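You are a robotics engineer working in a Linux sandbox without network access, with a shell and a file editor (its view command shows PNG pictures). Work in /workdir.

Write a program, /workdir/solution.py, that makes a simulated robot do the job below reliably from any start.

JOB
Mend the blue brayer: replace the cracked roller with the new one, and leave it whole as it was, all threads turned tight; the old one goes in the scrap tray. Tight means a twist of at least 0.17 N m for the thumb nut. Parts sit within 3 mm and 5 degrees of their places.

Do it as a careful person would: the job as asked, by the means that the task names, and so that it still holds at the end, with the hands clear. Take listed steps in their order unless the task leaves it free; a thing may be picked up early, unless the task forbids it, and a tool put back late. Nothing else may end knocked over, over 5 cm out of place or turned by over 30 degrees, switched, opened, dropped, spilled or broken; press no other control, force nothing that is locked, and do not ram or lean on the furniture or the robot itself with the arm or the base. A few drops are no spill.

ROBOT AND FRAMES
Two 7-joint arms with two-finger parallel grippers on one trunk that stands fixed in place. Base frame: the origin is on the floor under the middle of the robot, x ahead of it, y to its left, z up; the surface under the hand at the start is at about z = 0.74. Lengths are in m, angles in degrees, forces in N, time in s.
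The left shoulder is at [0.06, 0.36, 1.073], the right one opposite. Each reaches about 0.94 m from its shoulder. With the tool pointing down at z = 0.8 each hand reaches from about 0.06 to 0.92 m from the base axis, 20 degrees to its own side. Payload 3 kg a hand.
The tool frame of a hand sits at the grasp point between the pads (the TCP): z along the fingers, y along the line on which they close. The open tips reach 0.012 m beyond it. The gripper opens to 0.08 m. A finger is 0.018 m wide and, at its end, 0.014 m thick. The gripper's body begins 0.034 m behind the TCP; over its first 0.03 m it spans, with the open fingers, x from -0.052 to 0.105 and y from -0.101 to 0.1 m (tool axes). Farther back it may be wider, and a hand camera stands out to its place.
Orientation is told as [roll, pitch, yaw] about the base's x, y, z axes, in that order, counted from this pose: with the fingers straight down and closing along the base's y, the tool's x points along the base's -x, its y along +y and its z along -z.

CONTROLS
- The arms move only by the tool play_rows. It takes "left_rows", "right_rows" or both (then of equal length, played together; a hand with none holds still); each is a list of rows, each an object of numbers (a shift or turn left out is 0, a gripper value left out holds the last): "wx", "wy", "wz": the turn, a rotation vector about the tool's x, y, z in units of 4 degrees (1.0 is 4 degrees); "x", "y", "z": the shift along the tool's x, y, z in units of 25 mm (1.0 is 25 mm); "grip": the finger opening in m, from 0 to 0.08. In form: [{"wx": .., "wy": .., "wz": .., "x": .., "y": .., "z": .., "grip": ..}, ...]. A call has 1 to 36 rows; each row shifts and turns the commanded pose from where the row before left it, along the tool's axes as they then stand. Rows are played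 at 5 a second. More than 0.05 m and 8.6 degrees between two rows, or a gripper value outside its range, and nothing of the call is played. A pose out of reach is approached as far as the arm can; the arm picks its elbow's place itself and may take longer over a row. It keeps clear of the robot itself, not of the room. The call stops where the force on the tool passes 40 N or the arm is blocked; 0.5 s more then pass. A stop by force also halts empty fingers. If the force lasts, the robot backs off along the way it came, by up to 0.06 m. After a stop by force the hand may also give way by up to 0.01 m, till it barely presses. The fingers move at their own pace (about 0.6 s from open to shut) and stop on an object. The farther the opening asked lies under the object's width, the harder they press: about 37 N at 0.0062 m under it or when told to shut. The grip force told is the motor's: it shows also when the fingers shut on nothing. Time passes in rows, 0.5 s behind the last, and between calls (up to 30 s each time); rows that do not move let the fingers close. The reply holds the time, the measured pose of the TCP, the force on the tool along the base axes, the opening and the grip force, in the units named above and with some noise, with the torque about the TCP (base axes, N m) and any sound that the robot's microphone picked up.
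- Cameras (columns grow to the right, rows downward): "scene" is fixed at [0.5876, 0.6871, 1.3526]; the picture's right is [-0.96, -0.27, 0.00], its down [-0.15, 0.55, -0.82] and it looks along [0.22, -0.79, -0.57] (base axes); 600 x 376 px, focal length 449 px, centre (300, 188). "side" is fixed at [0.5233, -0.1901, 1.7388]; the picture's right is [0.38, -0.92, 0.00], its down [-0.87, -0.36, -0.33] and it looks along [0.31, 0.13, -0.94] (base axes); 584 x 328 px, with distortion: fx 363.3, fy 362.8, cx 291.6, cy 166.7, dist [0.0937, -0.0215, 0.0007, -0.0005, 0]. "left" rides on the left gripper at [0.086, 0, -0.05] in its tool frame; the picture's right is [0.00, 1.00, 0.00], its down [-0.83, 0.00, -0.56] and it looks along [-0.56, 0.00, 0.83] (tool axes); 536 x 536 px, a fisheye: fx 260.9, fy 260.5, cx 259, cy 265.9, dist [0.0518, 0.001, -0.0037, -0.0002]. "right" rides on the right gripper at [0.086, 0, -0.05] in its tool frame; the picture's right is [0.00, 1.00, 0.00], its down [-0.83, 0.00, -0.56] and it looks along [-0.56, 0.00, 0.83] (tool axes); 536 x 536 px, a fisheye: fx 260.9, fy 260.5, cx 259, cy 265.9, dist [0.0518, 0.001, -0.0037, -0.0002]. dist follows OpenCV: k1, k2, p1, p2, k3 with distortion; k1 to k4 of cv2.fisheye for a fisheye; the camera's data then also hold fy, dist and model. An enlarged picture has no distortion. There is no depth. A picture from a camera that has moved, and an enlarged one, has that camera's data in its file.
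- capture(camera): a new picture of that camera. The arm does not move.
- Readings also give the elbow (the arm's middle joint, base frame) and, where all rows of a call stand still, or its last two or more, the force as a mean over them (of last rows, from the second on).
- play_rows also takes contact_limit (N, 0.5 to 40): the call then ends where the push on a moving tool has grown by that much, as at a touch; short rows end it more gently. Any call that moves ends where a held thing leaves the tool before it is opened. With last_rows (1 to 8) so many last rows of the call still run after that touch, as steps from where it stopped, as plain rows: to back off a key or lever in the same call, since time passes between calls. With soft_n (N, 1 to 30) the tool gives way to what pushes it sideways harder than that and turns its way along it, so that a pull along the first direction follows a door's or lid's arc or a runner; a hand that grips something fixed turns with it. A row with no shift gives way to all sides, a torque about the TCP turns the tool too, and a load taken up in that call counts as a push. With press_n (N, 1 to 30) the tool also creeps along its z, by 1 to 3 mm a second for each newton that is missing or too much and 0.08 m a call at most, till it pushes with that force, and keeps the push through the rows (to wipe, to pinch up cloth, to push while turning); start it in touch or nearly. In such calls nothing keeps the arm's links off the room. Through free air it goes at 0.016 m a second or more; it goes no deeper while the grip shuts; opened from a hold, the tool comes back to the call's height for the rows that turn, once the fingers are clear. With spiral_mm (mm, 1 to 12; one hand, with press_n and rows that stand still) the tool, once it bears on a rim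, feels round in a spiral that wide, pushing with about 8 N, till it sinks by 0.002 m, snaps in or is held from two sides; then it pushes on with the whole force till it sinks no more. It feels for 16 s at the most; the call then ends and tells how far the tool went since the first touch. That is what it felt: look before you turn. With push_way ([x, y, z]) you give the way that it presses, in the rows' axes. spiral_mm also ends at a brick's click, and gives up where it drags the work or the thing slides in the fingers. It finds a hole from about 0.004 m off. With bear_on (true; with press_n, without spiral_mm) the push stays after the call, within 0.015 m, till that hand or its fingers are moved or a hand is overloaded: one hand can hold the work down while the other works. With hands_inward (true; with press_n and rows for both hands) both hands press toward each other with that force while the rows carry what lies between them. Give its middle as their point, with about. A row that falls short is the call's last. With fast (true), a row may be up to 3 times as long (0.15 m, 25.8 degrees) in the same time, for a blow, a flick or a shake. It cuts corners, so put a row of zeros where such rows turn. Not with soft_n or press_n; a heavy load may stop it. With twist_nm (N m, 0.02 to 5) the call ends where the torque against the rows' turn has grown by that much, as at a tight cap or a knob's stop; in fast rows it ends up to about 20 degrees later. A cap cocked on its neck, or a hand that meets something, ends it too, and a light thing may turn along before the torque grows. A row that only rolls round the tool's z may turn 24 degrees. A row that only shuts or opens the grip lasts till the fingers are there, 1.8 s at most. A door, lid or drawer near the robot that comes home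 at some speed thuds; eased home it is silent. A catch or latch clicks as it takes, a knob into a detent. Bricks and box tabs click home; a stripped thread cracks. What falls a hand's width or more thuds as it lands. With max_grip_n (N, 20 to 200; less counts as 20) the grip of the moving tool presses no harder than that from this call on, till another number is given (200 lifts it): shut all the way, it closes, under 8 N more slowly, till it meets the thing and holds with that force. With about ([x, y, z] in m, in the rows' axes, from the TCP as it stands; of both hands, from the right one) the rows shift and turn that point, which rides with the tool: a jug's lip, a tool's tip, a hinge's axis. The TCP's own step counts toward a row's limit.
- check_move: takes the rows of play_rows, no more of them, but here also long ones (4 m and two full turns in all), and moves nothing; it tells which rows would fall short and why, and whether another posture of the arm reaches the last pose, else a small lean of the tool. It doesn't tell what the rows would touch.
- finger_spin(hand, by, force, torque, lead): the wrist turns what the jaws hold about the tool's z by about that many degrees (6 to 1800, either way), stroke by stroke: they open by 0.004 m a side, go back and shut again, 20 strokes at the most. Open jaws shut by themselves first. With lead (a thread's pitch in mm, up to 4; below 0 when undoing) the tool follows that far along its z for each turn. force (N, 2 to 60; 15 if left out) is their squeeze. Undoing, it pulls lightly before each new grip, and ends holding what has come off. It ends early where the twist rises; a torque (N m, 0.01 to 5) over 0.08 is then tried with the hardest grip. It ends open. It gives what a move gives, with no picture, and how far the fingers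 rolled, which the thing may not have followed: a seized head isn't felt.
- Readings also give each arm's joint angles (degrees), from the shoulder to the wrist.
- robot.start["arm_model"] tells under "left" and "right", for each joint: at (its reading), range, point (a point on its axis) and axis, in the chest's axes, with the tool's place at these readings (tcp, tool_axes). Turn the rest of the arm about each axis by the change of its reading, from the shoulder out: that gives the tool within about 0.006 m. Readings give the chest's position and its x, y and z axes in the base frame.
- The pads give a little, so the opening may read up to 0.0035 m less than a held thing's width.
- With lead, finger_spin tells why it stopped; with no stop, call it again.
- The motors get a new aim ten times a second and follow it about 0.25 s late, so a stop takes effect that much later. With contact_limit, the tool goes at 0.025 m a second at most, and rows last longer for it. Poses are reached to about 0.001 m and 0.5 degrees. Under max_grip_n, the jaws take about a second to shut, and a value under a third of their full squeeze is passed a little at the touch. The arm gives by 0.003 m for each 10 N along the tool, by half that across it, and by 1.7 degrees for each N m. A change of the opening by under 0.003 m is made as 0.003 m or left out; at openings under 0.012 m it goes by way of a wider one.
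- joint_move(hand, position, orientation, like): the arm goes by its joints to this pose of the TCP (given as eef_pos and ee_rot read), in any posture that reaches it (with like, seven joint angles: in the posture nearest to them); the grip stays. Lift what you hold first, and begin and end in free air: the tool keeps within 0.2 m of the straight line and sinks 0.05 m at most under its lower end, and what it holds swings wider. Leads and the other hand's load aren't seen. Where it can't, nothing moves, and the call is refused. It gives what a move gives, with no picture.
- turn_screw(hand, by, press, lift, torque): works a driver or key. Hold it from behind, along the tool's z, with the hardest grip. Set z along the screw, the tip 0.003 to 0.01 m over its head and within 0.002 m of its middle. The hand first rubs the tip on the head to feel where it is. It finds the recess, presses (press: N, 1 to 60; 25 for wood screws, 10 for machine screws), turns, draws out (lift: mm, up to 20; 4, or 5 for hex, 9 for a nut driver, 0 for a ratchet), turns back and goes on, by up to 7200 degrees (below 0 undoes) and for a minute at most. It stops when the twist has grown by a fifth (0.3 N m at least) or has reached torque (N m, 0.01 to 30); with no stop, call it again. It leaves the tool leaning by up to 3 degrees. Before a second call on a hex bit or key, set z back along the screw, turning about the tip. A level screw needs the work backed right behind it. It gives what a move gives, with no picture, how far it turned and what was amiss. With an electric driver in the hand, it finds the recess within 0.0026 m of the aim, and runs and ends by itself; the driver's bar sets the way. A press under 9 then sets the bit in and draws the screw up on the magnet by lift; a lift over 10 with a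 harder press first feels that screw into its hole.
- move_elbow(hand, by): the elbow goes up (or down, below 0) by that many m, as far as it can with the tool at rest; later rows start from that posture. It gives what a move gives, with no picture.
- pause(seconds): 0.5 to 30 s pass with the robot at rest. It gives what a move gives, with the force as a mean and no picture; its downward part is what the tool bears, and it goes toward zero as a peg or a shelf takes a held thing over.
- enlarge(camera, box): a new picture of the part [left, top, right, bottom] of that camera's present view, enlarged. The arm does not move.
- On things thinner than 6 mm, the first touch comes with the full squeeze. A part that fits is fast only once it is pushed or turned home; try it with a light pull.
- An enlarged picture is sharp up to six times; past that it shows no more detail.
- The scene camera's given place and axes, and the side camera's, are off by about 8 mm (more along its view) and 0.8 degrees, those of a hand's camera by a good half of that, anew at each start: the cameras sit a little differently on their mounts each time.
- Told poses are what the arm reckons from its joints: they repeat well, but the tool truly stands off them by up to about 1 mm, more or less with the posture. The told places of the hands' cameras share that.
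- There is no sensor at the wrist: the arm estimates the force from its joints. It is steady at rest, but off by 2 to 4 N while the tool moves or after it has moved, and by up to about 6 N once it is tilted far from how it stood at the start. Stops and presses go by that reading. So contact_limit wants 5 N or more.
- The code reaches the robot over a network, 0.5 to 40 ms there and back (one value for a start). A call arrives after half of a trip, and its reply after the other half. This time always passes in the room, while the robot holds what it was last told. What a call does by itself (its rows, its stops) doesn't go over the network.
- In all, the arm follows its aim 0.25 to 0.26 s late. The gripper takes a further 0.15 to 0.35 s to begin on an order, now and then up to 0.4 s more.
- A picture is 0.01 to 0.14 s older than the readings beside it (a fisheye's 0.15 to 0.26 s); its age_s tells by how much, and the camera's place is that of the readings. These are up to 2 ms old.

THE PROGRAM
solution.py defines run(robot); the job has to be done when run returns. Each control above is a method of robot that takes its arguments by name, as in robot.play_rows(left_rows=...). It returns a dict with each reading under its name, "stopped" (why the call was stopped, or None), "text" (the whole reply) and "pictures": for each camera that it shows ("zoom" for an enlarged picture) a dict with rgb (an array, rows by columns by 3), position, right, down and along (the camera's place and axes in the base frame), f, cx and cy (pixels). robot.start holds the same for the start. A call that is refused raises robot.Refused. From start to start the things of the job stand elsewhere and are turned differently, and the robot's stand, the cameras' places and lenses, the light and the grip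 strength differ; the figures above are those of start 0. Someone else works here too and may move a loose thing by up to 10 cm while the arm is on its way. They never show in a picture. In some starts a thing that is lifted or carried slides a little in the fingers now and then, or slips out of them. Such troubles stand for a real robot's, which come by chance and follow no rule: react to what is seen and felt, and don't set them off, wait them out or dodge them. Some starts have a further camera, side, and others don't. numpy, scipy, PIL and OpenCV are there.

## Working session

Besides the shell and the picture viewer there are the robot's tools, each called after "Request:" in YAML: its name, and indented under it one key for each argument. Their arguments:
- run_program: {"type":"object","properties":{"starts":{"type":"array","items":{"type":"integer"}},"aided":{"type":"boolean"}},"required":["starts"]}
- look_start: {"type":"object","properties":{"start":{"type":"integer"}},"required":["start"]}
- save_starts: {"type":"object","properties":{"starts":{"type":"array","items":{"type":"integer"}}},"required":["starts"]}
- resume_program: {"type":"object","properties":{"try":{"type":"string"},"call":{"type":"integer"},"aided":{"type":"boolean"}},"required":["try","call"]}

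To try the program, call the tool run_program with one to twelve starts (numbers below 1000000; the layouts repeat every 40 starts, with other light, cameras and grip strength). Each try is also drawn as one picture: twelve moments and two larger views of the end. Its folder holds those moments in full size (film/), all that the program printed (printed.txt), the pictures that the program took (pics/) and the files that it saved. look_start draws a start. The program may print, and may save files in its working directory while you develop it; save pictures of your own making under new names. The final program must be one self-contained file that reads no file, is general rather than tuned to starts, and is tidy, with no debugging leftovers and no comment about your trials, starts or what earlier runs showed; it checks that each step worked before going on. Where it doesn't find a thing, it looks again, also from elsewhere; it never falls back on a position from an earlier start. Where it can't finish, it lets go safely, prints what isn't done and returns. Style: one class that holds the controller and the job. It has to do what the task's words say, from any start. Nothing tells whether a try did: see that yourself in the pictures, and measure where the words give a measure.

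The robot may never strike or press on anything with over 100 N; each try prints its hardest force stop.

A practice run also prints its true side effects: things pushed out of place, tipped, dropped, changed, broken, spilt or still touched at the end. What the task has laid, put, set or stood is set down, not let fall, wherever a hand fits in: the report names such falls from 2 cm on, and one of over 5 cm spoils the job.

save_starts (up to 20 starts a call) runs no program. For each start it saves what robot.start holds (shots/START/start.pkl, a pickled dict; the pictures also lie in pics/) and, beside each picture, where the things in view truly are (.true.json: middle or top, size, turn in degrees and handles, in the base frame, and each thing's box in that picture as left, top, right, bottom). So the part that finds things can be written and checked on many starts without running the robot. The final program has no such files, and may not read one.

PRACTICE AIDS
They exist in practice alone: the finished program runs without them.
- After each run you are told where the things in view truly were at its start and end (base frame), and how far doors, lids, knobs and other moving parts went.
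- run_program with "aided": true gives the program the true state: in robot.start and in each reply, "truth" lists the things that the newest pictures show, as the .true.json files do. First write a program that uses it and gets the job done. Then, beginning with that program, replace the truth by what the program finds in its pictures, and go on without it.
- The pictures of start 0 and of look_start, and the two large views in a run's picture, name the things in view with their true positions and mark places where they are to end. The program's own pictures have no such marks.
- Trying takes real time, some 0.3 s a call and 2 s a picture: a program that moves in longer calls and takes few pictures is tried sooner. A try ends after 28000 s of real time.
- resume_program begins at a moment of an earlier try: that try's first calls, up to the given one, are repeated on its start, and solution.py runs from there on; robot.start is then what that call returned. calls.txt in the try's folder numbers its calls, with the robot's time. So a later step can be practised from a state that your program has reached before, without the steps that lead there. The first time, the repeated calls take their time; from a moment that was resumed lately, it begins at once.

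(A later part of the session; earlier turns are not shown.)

View /workdir/view/scenes0.png

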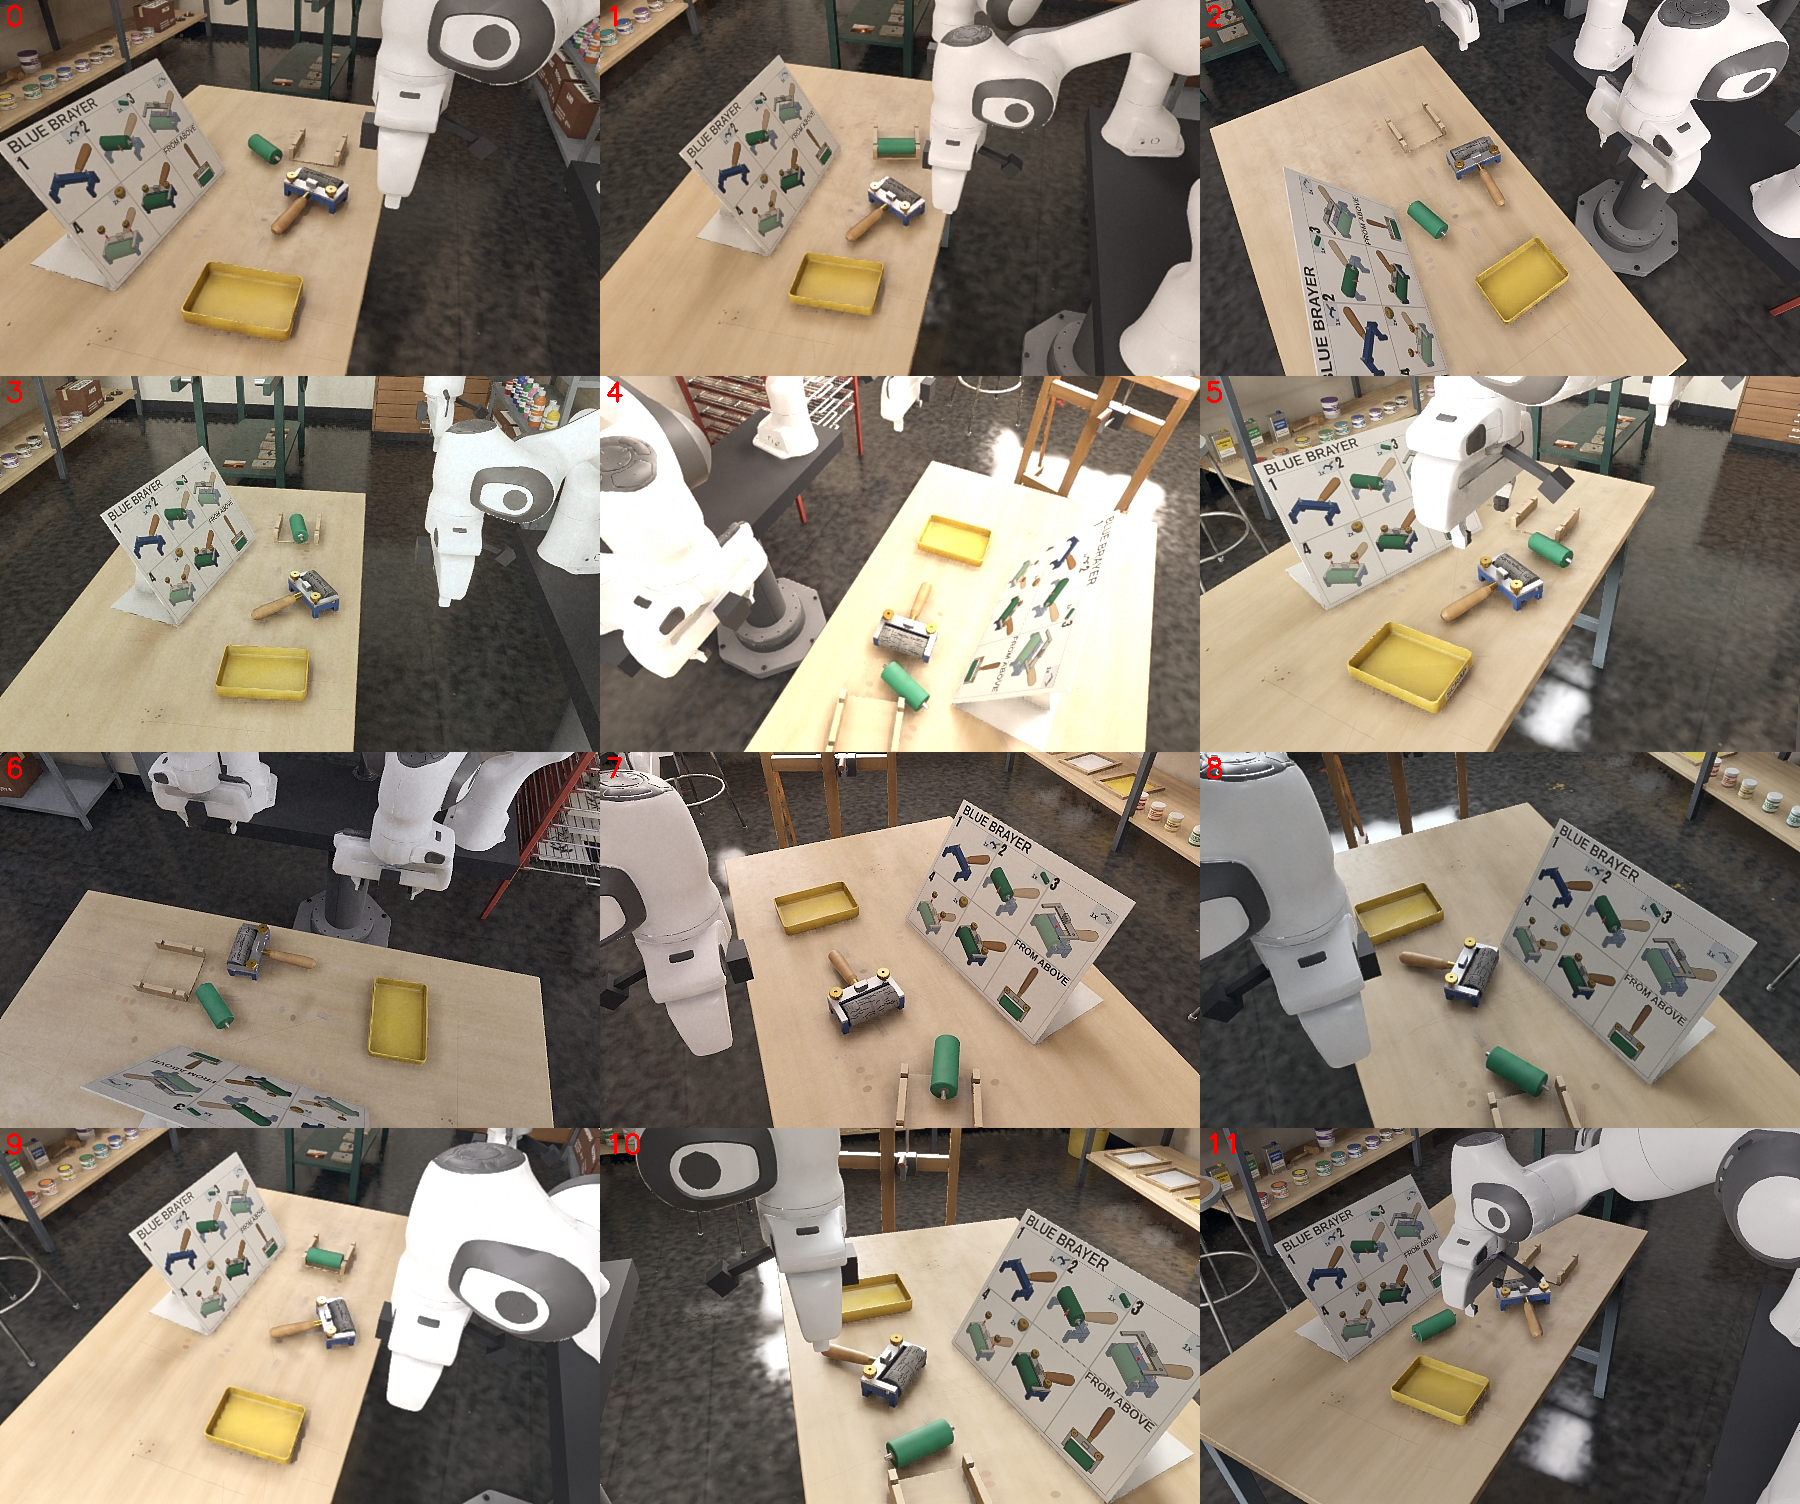

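```bash
cd /workdir; cat > tools_list.py <<'E'
import json,pickle,glob
for s in range(40):
    st=pickle.load(open(f'shots/{s}/start.pkl','rb'))
    th={}
    for f in glob.glob(f'shots/{s}/pics/*.true.json'):
        for t in json.load(open(f))['things']:
            th[t['name']]=t
    def g(n):
        t=th.get(n)
        if not t: return '-'
        return '%.3f %.3f %.3f y%4.0f t%d'%(*t['centre'],t['yaw'],t['tilt'])
    print(s,len(st['pictures']),'F',g('brayer frame'),'| N',g('new roller'),'| C',g('roller cradle'),'| T',g('scrap tray'), set(th)-{'brayer frame','new roller','roller cradle','scrap tray','scrap','thumb nut','keeper plate','cracked roller'} or '', th['brayer frame']['size'] if th['brayer frame']['size']!=[0.13,0.2,0.052] else '')
E
python3 tools_list.py
```

```text
0 4 F 0.789 -0.077 0.766 y -17 t0 | N 0.940 -0.281 0.762 y -37 t0 | C 0.810 -0.340 0.758 y   0 t0 | T 0.810 0.200 0.755 y -87 t0  
1 4 F 0.679 0.139 0.766 y -30 t0 | N 0.695 -0.121 0.770 y  14 t0 | C 0.705 -0.160 0.758 y  14 t0 | T 0.710 0.350 0.755 y -87 t0  
2 4 F 0.635 -0.133 0.766 y  -5 t0 | N 0.820 -0.096 0.762 y 105 t0 | C 0.710 -0.390 0.758 y   0 t0 | T 0.710 0.150 0.755 y -87 t0  
3 4 F 0.790 -0.031 0.766 y -54 t0 | N 0.812 -0.368 0.768 y 105 t0 | C - | T 0.810 0.200 0.755 y -87 t0  
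4 4 F 0.703 -0.113 0.766 y   4 t0 | N 0.751 -0.282 0.762 y -21 t0 | C 0.718 -0.388 0.758 y  16 t0 | T 0.710 0.150 0.755 y -87 t0  
5 4 F 0.743 0.037 0.766 y -23 t0 | N 0.691 -0.165 0.762 y 162 t0 | C 0.760 -0.290 0.758 y   0 t0 | T 0.760 0.250 0.755 y -87 t0  
6 4 F 0.619 -0.106 0.766 y   1 t0 | N 0.775 -0.205 0.762 y-131 t0 | C 0.710 -0.340 0.758 y   0 t0 | T 0.710 0.200 0.755 y -87 t0  
7 4 F 0.771 -0.013 0.766 y   9 t0 | N 0.861 -0.261 0.767 y  61 t6 | C 0.823 -0.320 0.758 y -26 t0 | T 0.760 0.250 0.755 y -87 t0  
8 4 F 0.742 0.051 0.766 y  46 t0 | N 0.768 -0.231 0.765 y 119 t5 | C 0.755 -0.325 0.758 y -12 t0 | T 0.710 0.250 0.755 y -87 t0  
9 4 F 0.746 -0.133 0.766 y -59 t0 | N 0.788 -0.389 0.770 y   0 t0 | C - | T 0.760 0.150 0.755 y -87 t0  
10 4 F 0.662 -0.063 0.766 y  48 t0 | N 0.710 -0.279 0.762 y  15 t0 | C 0.710 -0.390 0.758 y   0 t0 | T 0.710 0.150 0.755 y -87 t0  
11 4 F 0.665 -0.076 0.766 y  41 t0 | N 0.838 0.090 0.762 y-111 t0 | C 0.710 -0.290 0.758 y   0 t0 | T 0.710 0.250 0.755 y -87 t0  
12 4 F 0.723 -0.052 0.766 y -20 t0 | N 0.826 -0.218 0.762 y  -4 t0 | C 0.760 -0.340 0.758 y   0 t0 | T 0.760 0.200 0.755 y -87 t0  
13 4 F 0.736 0.050 0.766 y -27 t0 | N 0.709 -0.300 0.768 y  98 t0 | C 0.733 -0.278 0.758 y   5 t0 | T 0.710 0.250 0.755 y -87 t0  
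14 4 F 0.756 0.033 0.766 y  -7 t0 | N 0.566 -0.083 0.762 y  90 t0 | C 0.710 -0.240 0.758 y   0 t0 | T 0.710 0.300 0.755 y -87 t0  
15 4 F 0.743 0.009 0.766 y   0 t0 | N 0.771 -0.175 0.762 y-161 t0 | C 0.710 -0.290 0.758 y   0 t0 | T 0.710 0.250 0.755 y -87 t0  
16 4 F 0.791 0.069 0.766 y -64 t0 | N 0.763 -0.113 0.770 y  -1 t0 | C 0.762 -0.153 0.758 y  -1 t0 | T 0.760 0.300 0.755 y -87 t0  
17 4 F 0.700 0.033 0.766 y -15 t0 | N 0.640 -0.157 0.762 y -38 t0 | C 0.760 -0.290 0.758 y   0 t0 | T 0.760 0.250 0.755 y -87 t0  
18 4 F 0.699 -0.146 0.766 y   6 t0 | N 0.878 -0.074 0.762 y  52 t0 | C - | T 0.810 0.200 0.755 y -87 t0  
19 4 F 0.668 0.034 0.766 y -34 t0 | N 0.797 -0.244 0.770 y -33 t0 | C 0.776 -0.278 0.758 y -33 t0 | T 0.710 0.300 0.755 y -87 t0  
20 4 F 0.760 -0.094 0.766 y  31 t0 | N 0.899 -0.327 0.770 y -19 t0 | C - | T 0.810 0.200 0.755 y -87 t0  
21 4 F 0.765 0.140 0.766 y  42 t0 | N 0.765 -0.060 0.762 y 161 t0 | C 0.810 -0.190 0.758 y   0 t0 | T 0.810 0.350 0.755 y -87 t0  
22 4 F 0.718 0.023 0.766 y  31 t0 | N 0.652 -0.209 0.762 y -89 t0 | C 0.760 -0.290 0.758 y   0 t0 | T 0.760 0.250 0.755 y -87 t0  
23 4 F 0.663 -0.109 0.766 y -35 t0 | N 0.866 -0.151 0.762 y  92 t0 | C 0.710 -0.340 0.758 y   0 t0 | T 0.710 0.200 0.755 y -87 t0  
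24 4 F 0.680 -0.121 0.766 y -30 t0 | N 0.596 -0.290 0.762 y  -8 t0 | C 0.710 -0.390 0.758 y   0 t0 | T 0.710 0.150 0.755 y -87 t0  
25 4 F 0.750 -0.059 0.766 y -22 t0 | N 0.580 -0.269 0.762 y -74 t0 | C 0.710 -0.390 0.758 y   0 t0 | T 0.710 0.150 0.755 y -87 t0  
26 4 F 0.719 -0.143 0.766 y  19 t0 | N 0.862 -0.207 0.762 y -91 t0 | C 0.760 -0.390 0.758 y   0 t0 | T 0.760 0.150 0.755 y -87 t0  
27 4 F 0.721 0.016 0.766 y -38 t0 | N 0.622 -0.180 0.762 y  15 t0 | C 0.710 -0.290 0.758 y   0 t0 | T 0.710 0.250 0.755 y -87 t0  
28 4 F 0.752 0.050 0.766 y   5 t0 | N 0.778 -0.129 0.762 y   3 t0 | C 0.760 -0.240 0.758 y   0 t0 | T 0.760 0.300 0.755 y -87 t0  
29 4 F 0.691 0.022 0.766 y   1 t0 | N 0.825 0.087 0.762 y -96 t0 | C 0.760 -0.290 0.758 y   0 t0 | T 0.760 0.250 0.755 y -87 t0  
30 4 F 0.745 -0.058 0.766 y -21 t0 | N 0.741 -0.232 0.762 y 179 t0 | C 0.760 -0.340 0.758 y   0 t0 | T 0.760 0.200 0.755 y -87 t0  
31 4 F 0.737 -0.188 0.766 y  11 t0 | N 0.753 -0.344 0.770 y   1 t0 | C - | T 0.710 0.150 0.755 y -87 t0  
32 4 F 0.671 -0.039 0.766 y -13 t0 | N 0.773 -0.271 0.770 y -10 t0 | C 0.766 -0.311 0.758 y -10 t0 | T 0.710 0.250 0.755 y -87 t0  
33 4 F 0.711 -0.066 0.766 y  25 t0 | N 0.798 -0.308 0.768 y 124 t0 | C 0.807 -0.300 0.758 y   8 t0 | T 0.760 0.250 0.755 y -87 t0  
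34 4 F 0.655 0.037 0.766 y  11 t0 | N 0.638 -0.348 0.768 y-109 t0 | C 0.630 -0.318 0.758 y -14 t0 | T 0.710 0.250 0.755 y -87 t0 {'leaflet'} 
35 4 F 0.735 0.001 0.766 y  42 t0 | N 0.677 -0.186 0.762 y 171 t0 | C 0.760 -0.340 0.758 y   0 t0 | T 0.760 0.200 0.755 y -87 t0  
36 4 F 0.743 -0.014 0.766 y  37 t0 | N 0.678 -0.209 0.762 y  -9 t0 | C 0.760 -0.340 0.758 y   0 t0 | T 0.760 0.200 0.755 y -87 t0  
37 4 F 0.699 0.109 0.766 y -10 t0 | N 0.813 -0.145 0.768 y  63 t0 | C 0.834 -0.165 0.758 y -26 t0 | T 0.760 0.350 0.755 y -87 t0  
38 4 F 0.701 0.050 0.766 y -40 t0 | N 0.722 -0.205 0.768 y  78 t0 | C 0.725 -0.182 0.758 y -33 t0 | T 0.710 0.250 0.755 y -87 t0  
39 4 F 0.756 0.087 0.766 y  -9 t0 | N 0.797 -0.327 0.768 y-131 t0 | C 0.795 -0.277 0.758 y   8 t0 | T 0.760 0.300 0.755 y -87 t0  
```

```bash
cd /workdir; cat > devlib.py <<'E'
import numpy as np, cv2, pickle, time
from scipy.spatial.transform import Rotation as Rot
R0=np.diag([-1.,1.,-1.])
def rpy(r,p,y): return Rot.from_euler('xyz',[r,p,y],degrees=True).as_matrix()@R0
class Dev:
    def __init__(s,robot):
        s.r=robot; s.last=robot.start; s.n=0; s.truth={}
        s.note(robot.start)
    def note(s,rep):
        if 'left_eef_pos' in rep or 'right_eef_pos' in rep:
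            s.last={**s.last,**rep}
        for t in rep.get('truth',[]) or []:
            if isinstance(t,dict): s.truth[t['name']]=t
        return rep
    def pose(s,h):
        return np.array(s.last[h+'_eef_pos'],float), rpy(*s.last[h+'_ee_rot'])
    def rows(s,h,p,R,step=0.04,turn=8.0,grip=None):
        p0,R0_=s.pose(h)
        rv=Rot.from_matrix(R0_.T@R).as_rotvec()
        n=max(1,int(np.ceil(max(np.linalg.norm(p-p0)/step,np.degrees(np.linalg.norm(rv))/turn))))
        out=[];Rc=R0_
        for i in range(n):
            d=Rc.T@((p-p0)/n)/0.025; w=np.degrees(rv/n)/4
            r=dict(x=d[0],y=d[1],z=d[2],wx=w[0],wy=w[1],wz=w[2])
            if grip is not None: r['grip']=grip
            out.append({k:float(v) for k,v in r.items()}); Rc=Rc@Rot.from_rotvec(rv/n).as_matrix()
        return out
    def go(s,h,p,R=None,step=0.04,turn=8.0,grip=None,**kw):
        p=np.array(p,float)
        if R is None: R=s.pose(h)[1]
        rows=s.rows(h,p,R,step,turn,grip)
        for i in range(0,len(rows),36):
            rep=s.note(s.r.play_rows(**{h+'_rows':rows[i:i+36]},**kw))
            if rep['stopped']: print('STOPPED',rep['stopped']); break
        pp,RR=s.pose(h)
        print('go',h,np.round(p,4),'err',np.round((pp-p)*1000,1),'ang %.2f'%np.degrees(Rot.from_matrix(RR.T@R).magnitude()),'t',rep['time_s'],'F',rep[h+'_contact_force'],'gap',rep[h+'_finger_gap'],list(rep.get('pictures',{})))
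        return rep
    def grip(s,h,g,**kw):
        rep=s.note(s.r.play_rows(**{h+'_rows':[{'grip':g}]},**kw))
        print('grip',g,'->',rep[h+'_finger_gap'],rep[h+'_gripper_force'],rep[h+'_contact_force'],rep['stopped'])
        return rep
    def save(s,name,rep,cam):
        pic=rep['pictures'][cam]
        pickle.dump(dict(pic=pic,last={k:v for k,v in s.last.items() if k not in('pictures','arm_model')},truth=rep.get('truth')),open(name+'.pkl','wb'))
        cv2.imwrite(name+'.png',pic['rgb'][...,::-1])
        return pic
    def shot(s,name,cam):
        return s.save(name,s.note(s.r.capture(camera=cam)),cam)
    def zoom(s,name,cam,box):
        return s.save(name,s.note(s.r.enlarge(camera=cam,box=[int(b) for b in box])),'zoom')
def project(pic,P):
    P=np.atleast_2d(P)-pic['position']
    x,y,z=P@pic['right'],P@pic['down'],P@pic['along']
    fy=pic.get('fy',pic['f'])
    if pic.get('model')=='fisheye':
        r=np.hypot(x,y)+1e-12; th=np.arctan2(r,z); k=pic['dist']
        td=th*(1+k[0]*th**2+k[1]*th**4+k[2]*th**6+k[3]*th**8)
        a,b=x/r*td,y/r*td
    else:
        a,b=x/z,y/z
        if 'dist' in pic:
            k1,k2,p1,p2,k3=pic['dist']; r2=a*a+b*b; g=1+k1*r2+k2*r2**2+k3*r2**3
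            a,b=a*g+2*p1*a*b+p2*(r2+2*a*a),b*g+p1*(r2+2*b*b)+2*p2*a*b
    return np.c_[pic['cx']+pic['f']*a,pic['cy']+fy*b]
E
cat > exp1.py <<'E'
def run(robot):
    d=Dev(robot)
    print(robot.start.get('truth'))
    F=d.truth['brayer frame']; K=np.array(d.truth['keeper plate']['centre'])
    d.zoom('board','scene',[0,50,240,290])
    h='right'
    yaw=F['yaw']
    # camera looking straight down: pitch the tool so that the camera axis is vertical
    for i,(pitch,yw,dist) in enumerate([(0,yaw,0.17),(25,yaw,0.19),(0,yaw+90,0.17),(-20,yaw+90,0.17),(0,yaw-90,0.17),(-20,yaw-90,0.17),(-20,yaw,0.17)]):
        R=rpy(0,pitch,yw)
        al=R@np.array([-0.563,0,0.826]); cam=K-al*dist
        p=cam-R@np.array([0.086,0,-0.05])
        p0=d.pose(h)[0]
        if i: d.go(h,[p0[0],p0[1],0.93])
        d.go(h,[p[0],p[1],max(p[2],0.93)],R)
        rep=d.go(h,p,R)
        if i==0: print(rep['text'])
        pic=d.shot(f'v{i}',h)
        u,v=project(pic,K)[0]
        z=d.zoom(f'z{i}',h,[u-130,v-130,u+130,v+130])
        if i==0: print({k:(v if k!='rgb' else v.shape) for k,v in z.items()})
E
cat devlib.py exp1.py > solution.py
```

```text
(no output)
```

Request:
run_program:
  starts: [0]
  aided: true

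```text
start 0: the program ran to its end; ended at 30 s after 35 calls; force stops 0; side effects: none; picture: runs/003_start0/film.png
truly, at the start (base frame, m): brayer frame middle [0.789, -0.077, 0.766], turned -17.0 degrees; new roller middle [0.94, -0.281, 0.762], turned -37.0 degrees; keeper plate middle [0.769, -0.139, 0.786], turned -17.0 degrees; thumb nut middle [0.728, -0.103, 0.789], turned -17.0 degrees; thumb nut middle [0.824, -0.132, 0.789], turned -17.0 degrees; cracked roller middle [0.764, -0.158, 0.77], turned -17.0 degrees; scrap top [0.81, 0.2, 0.744], turned -87.0 degrees; roller cradle middle [0.81, -0.34, 0.758], turned 0.0 degrees; scrap tray middle [0.81, 0.2, 0.755], turned -87.0 degrees
truly, at the end (base frame, m): brayer frame middle [0.789, -0.077, 0.766], turned -17.0 degrees; new roller middle [0.94, -0.281, 0.762], turned -37.0 degrees; keeper plate middle [0.769, -0.139, 0.786], turned -17.0 degrees; thumb nut middle [0.728, -0.103, 0.789], turned -17.0 degrees; thumb nut middle [0.824, -0.132, 0.789], turned -17.0 degrees; cracked roller middle [0.764, -0.158, 0.77], turned -17.0 degrees; scrap top [0.81, 0.2, 0.744], turned -87.0 degrees; roller cradle middle [0.81, -0.34, 0.758], turned 0.0 degrees; scrap tray middle [0.81, 0.2, 0.755], turned -87.0 degrees; leaflet middle [1.119, 0.018, 0.873], turned -94.0 degrees
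-0.15, 0.05, 0.04]
right_finger_gap: 0.0799
right_gripper_force: 0.1
right_joint angles: [15.9, 45.6, 2.5, 79.3, -2.3, 54.9, 36.0]
right_elbow: [0.332, -0.279, 1.235]
right joints allow a turn about the tool's z of: [100.0, -270.0]
chest position: [-0.0002, -0.0, 1.0731]
chest axes: [[1.0, 0.0, 0.0002], [0.0, 1.0, 0.0], [-0.0002, 0.0, 1.0]]
{'position': array([ 0.6768, -0.11  ,  0.9277]), 'right': array([0.2914, 0.9566, 0.0018]), 'down': array([ 0.7877, -0.241 ,  0.5669]), 'along': array([ 0.5427, -0.1638, -0.8238]), 'f': 458.9, 'cx': 272.7, 'cy': 272.4, 'age_s': 0.198, 'rgb': (536, 536, 3)}
go right [ 0.7596 -0.135   0.93  ] err [-0.3 -0.8 -1.2] ang 0.14 t 3.7 F [0.8, 0.7, -0.8] gap 0.0799 []
go right [ 0.794  -0.1467  0.93  ] err [-12.5   3.9  -0.5] ang 9.20 t 4.9 F [1.5, -0.7, -0.5] gap 0.0799 []
go right [ 0.794  -0.1467  0.8918] err [-12.6   2.8  36.1] ang 8.81 t 5.7 F [1.6, -0.2, -0.8] gap 0.0799 []
go right [ 0.7814 -0.1439  0.93  ] err [-0.8 -0.1  0. ] ang 0.00 t 6.5 F [1.0, -1.3, -1.2] gap 0.0799 []
go right [ 0.7662 -0.1483  0.93  ] err [-0.3  1.   0.7] ang 0.47 t 9.4 F [0.6, -0.3, -0.6] gap 0.0799 []
go right [ 0.7662 -0.1483  0.8764] err [ 0.5  0.2 -0.4] ang 0.46 t 10.4 F [0.7, -1.1, -0.4] gap 0.0799 []
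go right [ 0.7667 -0.1481  0.93  ] err [-0.4 -0.6 -0.2] ang 0.10 t 11.4 F [0.4, 0.1, -1.5] gap 0.0799 []
go right [ 0.7573 -0.1773  0.93  ] err [0.8 0.2 0.3] ang 0.22 t 12.7 F [0.0, -0.8, -0.8] gap 0.0799 []
go right [ 0.7573 -0.1773  0.8676] err [-0.8  0.1  0.7] ang 0.28 t 13.6 F [0.4, -1.6, -0.2] gap 0.0799 []
go right [ 0.7565 -0.1772  0.93  ] err [-0.2  0.2 -0.2] ang 0.15 t 14.6 F [1.8, -0.7, -0.7] gap 0.0799 []
go right [ 0.7718 -0.1297  0.93  ] err [ 0.2  0.5 -0.6] ang 0.14 t 19.7 F [0.2, 0.2, -0.8] gap 0.0799 []
go right [ 0.7718 -0.1297  0.8764] err [ 0.5 -0.2 -0.3] ang 0.35 t 20.6 F [-0.1, -0.2, 0.1] gap 0.0799 []
go right [ 0.7723 -0.1299  0.93  ] err [-0.4  0.2  0.3] ang 0.10 t 21.6 F [1.9, -0.4, -0.9] gap 0.0799 []
go right [ 0.7807 -0.1007  0.93  ] err [-1.9 -3.4  0.8] ang 2.61 t 23.1 F [0.5, 0.0, -1.4] gap 0.0799 []
go right [ 0.7807 -0.1007  0.8676] err [-2.5 -3.1 19.7] ang 1.21 t 24.0 F [-0.2, 0.7, -0.9] gap 0.0799 []
go right [ 0.7782 -0.1038  0.93  ] err [-1.3 -0.9  0. ] ang 0.40 t 25.1 F [0.4, -0.7, -1.4] gap 0.0799 []
go right [ 0.7307 -0.1273  0.93  ] err [41.7 20.  -0.3] ang 78.91 t 26.2 F [1.3, -0.4, -0.5] gap 0.0799 []
go right [ 0.7307 -0.1273  0.8676] err [ 0.1  0.5 -0. ] ang 0.32 t 29.5 F [0.6, 2.1, 0.5] gap 0.0799 []
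```

```bash
cd /workdir; ls runs/003_start0 runs/003_start0/pics | head -80; head -c 2500 runs/003_start0/printed.txt; cat runs/003_start0/calls.txt | head -5
```

```text
runs/003_start0:
board.pkl
board.png
calls.txt
film
film.png
pics
printed.txt
solution.py
v0.pkl
v0.png
v1.pkl
v1.png
v2.pkl
v2.png
v3.pkl
v3.png
v4.pkl
v4.png
v5.pkl
v5.png
v6.pkl
v6.png
z0.pkl
z0.png
z1.pkl
z1.png
z2.pkl
z2.png
z3.pkl
z3.png
z4.pkl
z4.png
z5.pkl
z5.png
z6.pkl
z6.png

runs/003_start0/pics:
000_left.json
000_left.png
000_right.json
000_right.png
000_scene.json
000_scene.png
000_side.json
000_side.png
001_zoom.json
001_zoom.png
004_right.json
004_right.png
005_zoom.json
005_zoom.png
010_right.json
010_right.png
011_zoom.json
011_zoom.png
015_right.json
015_right.png
016_zoom.json
016_zoom.png
021_right.json
021_right.png
022_zoom.json
022_zoom.png
027_right.json
027_right.png
028_zoom.json
028_zoom.png
032_right.json
032_right.png
033_zoom.json
033_zoom.png
038_right.json
038_right.png
039_zoom.json
039_zoom.png
[{'name': 'brayer frame', 'centre': [0.789, -0.077, 0.766], 'size': [0.13, 0.2, 0.052], 'yaw': -17.0, 'tilt': 0, 'foot_top_z': [0.74, 0.792]}, {'name': 'new roller', 'centre': [0.94, -0.281, 0.762], 'size': [0.128, 0.043, 0.043], 'yaw': -37.0, 'tilt': 0, 'foot_top_z': [0.74, 0.783]}, {'name': 'keeper plate', 'centre': [0.769, -0.139, 0.786], 'size': [0.13, 0.069, 0.02], 'yaw': -17.0, 'tilt': 0, 'foot_top_z': [0.776, 0.796]}, {'name': 'thumb nut', 'centre': [0.728, -0.103, 0.789], 'size': [0.025, 0.025, 0.016], 'yaw': -17.0, 'tilt': 0, 'foot_top_z': [0.781, 0.797]}, {'name': 'thumb nut', 'centre': [0.824, -0.132, 0.789], 'size': [0.025, 0.025, 0.016], 'yaw': -17.0, 'tilt': 0, 'foot_top_z': [0.781, 0.797]}, {'name': 'cracked roller', 'centre': [0.764, -0.158, 0.77], 'size': [0.128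, 0.043, 0.043], 'yaw': -17.0, 'tilt': 0, 'foot_top_z': [0.749, 0.792]}, {'name': 'scrap', 'top': [0.81, 0.2, 0.744], 'size': [0.114, 0.174], 'yaw': -87.0}, {'name': 'roller cradle', 'centre': [0.81, -0.34, 0.758], 'size': [0.13, 0.126, 0.036], 'yaw': 0.0, 'tilt': 0, 'foot_top_z': [0.74, 0.776]}, {'name': 'scrap tray', 'centre': [0.81, 0.2, 0.755], 'size': [0.12, 0.18, 0.03], 'yaw': -87.0, 'tilt': 0, 'foot_top_z': [0.74, 0.77]}]
go right [ 0.7597 -0.1362  0.93  ] err [ 0.4 -0.5  0.2] ang 0.37 t 1.8 F [0.2, 0.6, -1.5] gap 0.0799 []
go right [ 0.7597 -0.1362  0.8764] err [-0.1  1.2  0.8] ang 0.32 t 2.7 F [0.5, 0.9, 0.4] gap 0.0799 []
time_s: 2.7
left_eef_pos: [0.5951, 0.1593, 1.0179]
left_ee_rot: [0.0, 0.0, 0.0]
left_contact_force: [0.0, 1.2, 0.2]
left_ft_torque: [-0.06, -0.07, -0.01]
left_finger_gap: 0.0799
left_gripper_force: 0.0
left_joint angles: [17.5, 7.1, 3.1, 117.7, -0.5, 55.2, 20.9]
left_elbow: [0.1742, 0.3189, 1.3761]
right_eef_pos: [0.7596, -0.135, 0.8772]
right_ee_rot: [0.1, -0.3, -17.0]
right_contact_force: [0.5, 0.9, 0.4]
right_ft_torque: [-0.15, 0.05, 0.04]
right_finger_gap: 0.0799
right_gripper_force: 0.1
right_joint angles: [15.9, 45.6, 2.5, 79.3, -2.3, 54.9, 36.0]
right_elbow: [0.332, -0.279, 1.235]
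right joints allow a turn about the tool's z of: [100.0, -270.0]
chest position: [-0.0002, -0.0, 1.0731]
chest axes: [[1.0, 0.0, 0.0002], [0.0, 1.0, 0.0], [-0.0002, 0.0, 1.0]]
{'position': array([ 0.6768, -0.11  ,  0.9277]), 'right': array([0.2914, 0.9566, 0.0018]), 'down': array([ 0.7877, -0.241 ,  0.5669]), 'along': array([ 0.5427, -0.1638, -0.8238]), 'f': 458.9, 'cx': 272.7, 'cy': 272.4, 'age_s': 0.198, 'rgb': (536, 536, 3)}
go right [ 0.7596 -0.135   0.93  ] err [-0.31 0.0 s enlarge
2 1.8 s play_rows
3 2.7 s play_rows
4 2.7 s capture
5 2.7 s enlarge
```

```bash
cd /workdir/runs/003_start0; python3 -c "
import cv2,numpy as np
ims=[cv2.resize(cv2.imread(f'z{i}.png'),(536,536)) for i in (0,1,2,3,4,5)]
cv2.imwrite('/workdir/view/a.png',np.vstack([np.hstack(ims[:3]),np.hstack(ims[3:])]))
b=cv2.imread('board.png'); print(b.shape); cv2.imwrite('/workdir/view/b.png',cv2.resize(b,None,fx=2,fy=2,interpolation=cv2.INTER_CUBIC))
"
```

```text
(376, 600, 3)
```

View /workdir/view/a.png

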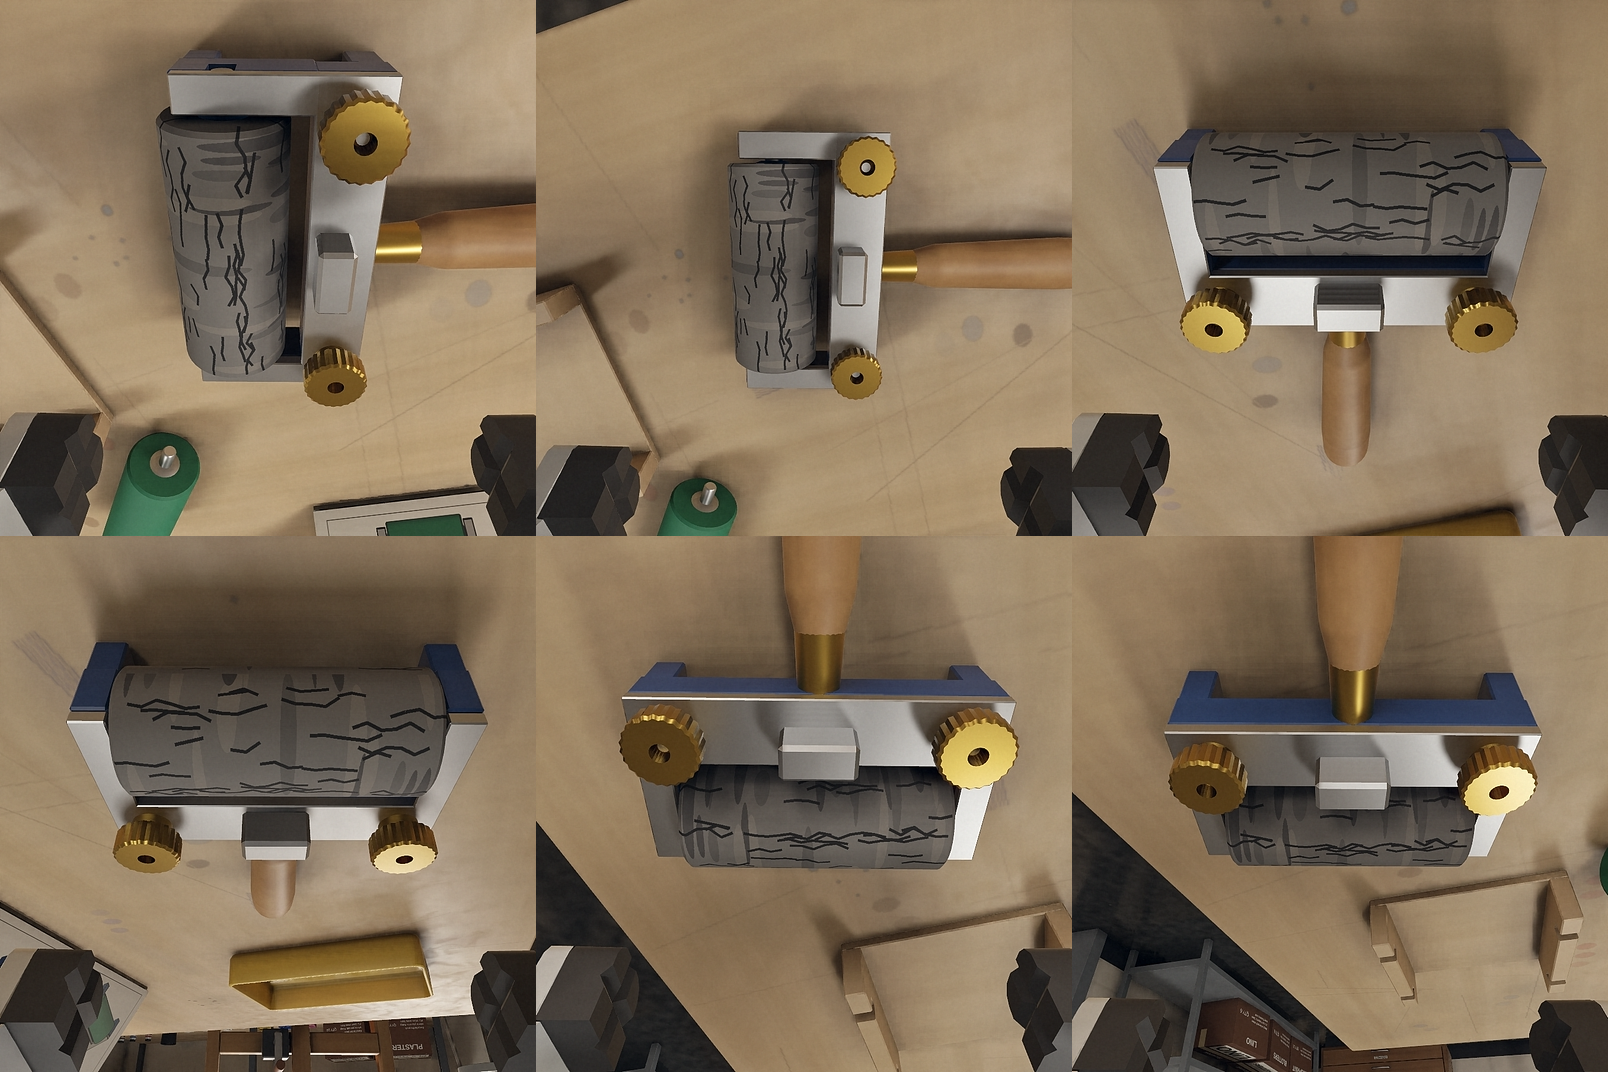

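View /workdir/view/b.png

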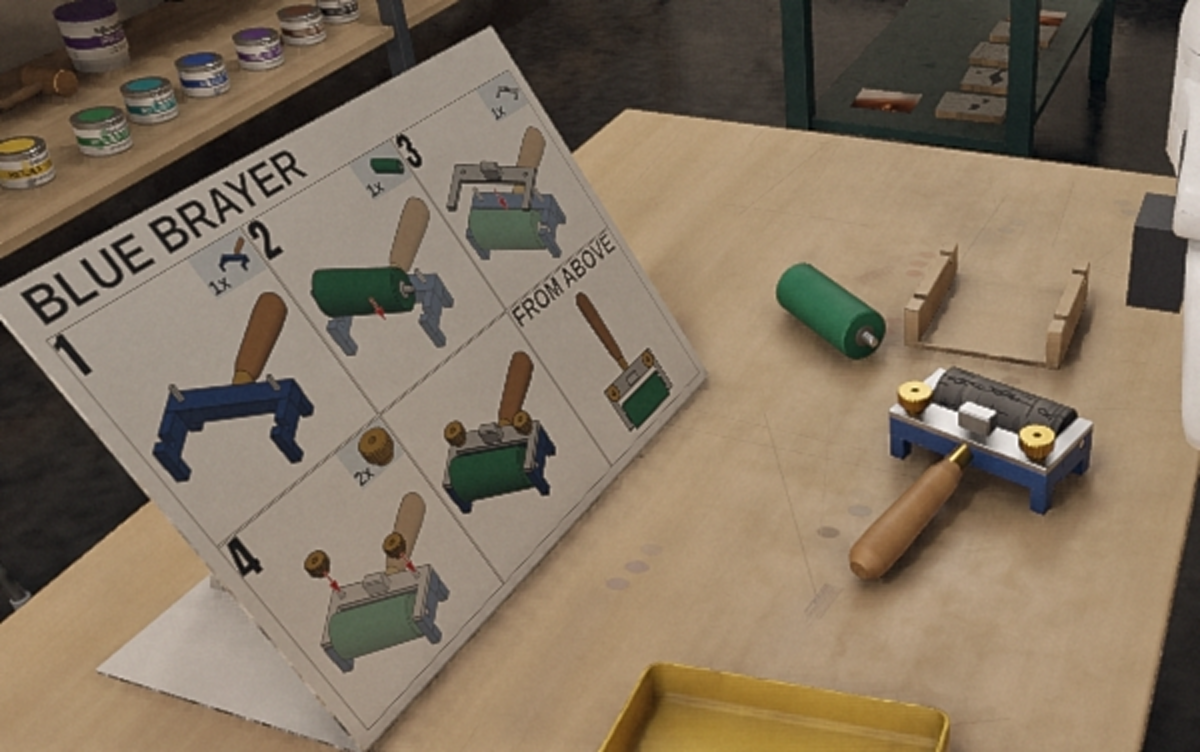

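```bash
cd /workdir
cat > exp2.py <<'E'
def short(rep):
    t=rep['text'].split('\n')
    print('   |'.join(l for l in t if not l.startswith(('left_','chest','right_elbow','right_joint'))))
def tr(rep):
    for t in rep.get('truth',[]):
        if t['name'] in('brayer frame','thumb nut','keeper plate'): print('     ',t['name'],t['centre'],t['yaw'],t['tilt'])
def run(robot):
    d=Dev(robot)
    h='right'
    nuts=[np.array(t['centre']) for t in robot.start['truth'] if t['name']=='thumb nut']
    n=nuts[0]
    R=rpy(0,0,0)
    d.go(h,[n[0],n[1],0.85],R,grip=0.04)
    d.go(h,[n[0],n[1],0.796],R,step=0.02)
    d.go(h,[n[0],n[1],0.796],R,step=0.02)
    d.shot('a',h)
    rep=d.note(robot.finger_spin(hand=h,by=-60,torque=0.5,lead=-1.0)); short(rep)
    tr(d.note(robot.capture(camera=h)))
    rep=d.note(robot.finger_spin(hand=h,by=60,torque=0.25,lead=1.0)); short(rep)
    tr(d.note(robot.capture(camera=h)))
    d.go(h,[n[0],n[1],0.85],R,grip=0.04)
    tr(d.note(robot.capture(camera=h)))
E
cat devlib.py exp2.py > solution.py
```

```text
(no output)
```

Request:
run_program:
  starts: [6]
  aided: true

```text
start 6: the program ran to its end; ended at 21 s after 10 calls; force stops 0; side effects: none; picture: runs/004_start6/film.png
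truly, at the start (base frame, m): brayer frame middle [0.619, -0.106, 0.766], turned 1.0 degrees; new roller middle [0.775, -0.205, 0.762], turned -131.0 degrees; keeper plate middle [0.621, -0.17, 0.786], turned 1.0 degrees; thumb nut middle [0.57, -0.149, 0.789], turned 1.0 degrees; thumb nut middle [0.67, -0.147, 0.789], turned 1.0 degrees; cracked roller middle [0.621, -0.19, 0.77], turned 1.0 degrees; scrap top [0.71, 0.2, 0.744], turned -87.0 degrees; scrap tray middle [0.71, 0.2, 0.755], turned -87.0 degrees; roller cradle middle [0.71, -0.34, 0.758], turned 0.0 degrees
truly, at the end (base frame, m): brayer frame middle [0.625, -0.121, 0.766], turned -9.0 degrees; new roller middle [0.775, -0.205, 0.762], turned -131.0 degrees; keeper plate middle [0.615, -0.185, 0.786], turned -9.0 degrees; thumb nut middle [0.569, -0.155, 0.789], turned -9.0 degrees; thumb nut middle [0.668, -0.17, 0.789], turned -9.0 degrees; cracked roller middle [0.612, -0.205, 0.77], turned -9.0 degrees; scrap top [0.71, 0.2, 0.744], turned -87.0 degrees; roller cradle middle [0.71, -0.34, 0.758], turned 0.0 degrees; scrap tray middle [0.71, 0.2, 0.755], turned -87.0 degrees; leaflet middle [0.985, -0.052, 0.873], turned -95.0 degrees
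go right [ 0.57  -0.149  0.85 ] err [-0.4  0.6 -0.3] ang 0.17 t 1.8 F [0.0, 1.2, -0.6] gap 0.04 []
go right [ 0.57  -0.149  0.796] err [0.  2.3 5.4] ang 0.50 t 2.9 F [-5.2, 3.6, 10.2] gap 0.0396 []
go right [ 0.57  -0.149  0.796] err [1.  1.4 1.4] ang 0.57 t 3.9 F [-2.7, 7.6, 12.8] gap 0.0392 []
time_s: 11.2   |right_eef_pos: [0.5702, -0.1487, 0.7981]   |right_ee_rot: [-0.4, -0.4, 60.0]   |right_contact_force: [-0.3, 0.0, 0.4]   |right_mean force: [-0.22, -0.14, 0.32]   |right_ft_torque: [0.06, -0.05, -0.01]   |right_finger_gap: 0.0387   |right_gripper_force: 0.1   |fingers rolled: -60.0   |strokes: 1
      brayer frame [0.579, -0.087, 0.766] 47.0 0
      keeper plate [0.626, -0.131, 0.786] 47.0 0
      thumb nut [0.576, -0.152, 0.789] 47.0 0
      thumb nut [0.644, -0.079, 0.789] 47.0 0
time_s: 19.7   |right_eef_pos: [0.5703, -0.1491, 0.7986]   |right_ee_rot: [0.2, -0.7, 0.2]   |right_contact_force: [-0.6, 1.9, -1.1]   |right_mean force: [-0.5, 1.99, -1.05]   |right_ft_torque: [-0.23, -0.04, -0.03]   |right_finger_gap: 0.0378   |right_gripper_force: 0.1   |fingers rolled: 60.0   |strokes: 1
      brayer frame [0.625, -0.121, 0.766] -9.0 0
      keeper plate [0.615, -0.185, 0.786] -9.0 0
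      thumb nut [0.569, -0.155, 0.789] -9.0 0
      thumb nut [0.668, -0.17, 0.789] -9.0 0
go right [ 0.57  -0.149  0.85 ] err [-0.2 -0.7 -0.5] ang 0.22 t 21.2 F [-0.5, 1.8, -0.1] gap 0.0407 []
      brayer frame [0.625, -0.121, 0.766] -9.0 0
      keeper plate [0.615, -0.185, 0.786] -9.0 0
      thumb nut [0.569, -0.155, 0.789] -9.0 0
      thumb nut [0.668, -0.17, 0.789] -9.0 0
```

```bash
cd /workdir; cat > exp3.py <<'E'
def run(robot):
    d=Dev(robot)
    h='right'
    p=np.array([0.62,-0.25,0.88]);R=rpy(0,0,90)
    d.go(h,p,R,grip=0.034)
    def show(tag):
        pp,RR=d.pose(h); print(tag,np.round((pp-p)*1000,1),d.last[h+'_ee_rot'],d.last['time_s'],d.last[h+'_contact_force'])
    for i in range(3):
        d.note(robot.play_rows(right_rows=[{}])); show('zero')
    d.note(robot.pause(seconds=1)); show('pause')
    for ax in 'xyz':
        for s in (1,1,1,1,-1,-1,-1,-1):
            d.note(robot.play_rows(right_rows=[{ax:s*0.02}])); show(ax+str(s))
    for s in (1,1,1,-1,-1,-1):
        d.note(robot.play_rows(right_rows=[{'wz':s*0.075}])); show('wz'+str(s))
    for s in (1,-1,1,-1):
        d.note(robot.play_rows(right_rows=[{'x':s*1.6}]*2)); show('bigx'+str(s))
    for s in (1,-1,1,-1):
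        d.note(robot.play_rows(right_rows=[{'x':s*1.6}]*2+[{}]*3)); show('bigx still'+str(s))
    for s in (-1,1,-1,1):
        d.note(robot.play_rows(right_rows=[{'z':s*0.4}]*5)); show('bigz'+str(s))
    nuts=[np.array(t['centre']) for t in robot.start['truth'] if t['name']=='thumb nut']
    o=(nuts[0]+nuts[1])/2
    Rl=Rot.from_euler('x',-15,degrees=True).as_matrix()@rpy(0,0,-89)
    d.go('left',[o[0]-0.002,o[1]+0.122,0.86],Rl,grip=0.05)
    d.shot('l0','left')
    d.go('left',[o[0]-0.002,o[1]+0.122,0.77],Rl,step=0.02)
    d.shot('l1','left')
    d.grip('left',0.0)
    for n in nuts:
        d.go(h,[n[0],n[1],0.85],R)
        d.go(h,[n[0],n[1],0.802],R,step=0.02)
        for s in(1,-1):
            rep=robot.check_move(right_rows=[{'wz':s*2.0}]*22); print(rep['text'])
        d.shot('r%d'%(n[0]*100),h)
        d.shot('s%d'%(n[0]*100),'scene')
        d.go(h,[n[0],n[1],0.85],R)
E
cat devlib.py exp3.py > solution.py
```

```text
(no output)
```

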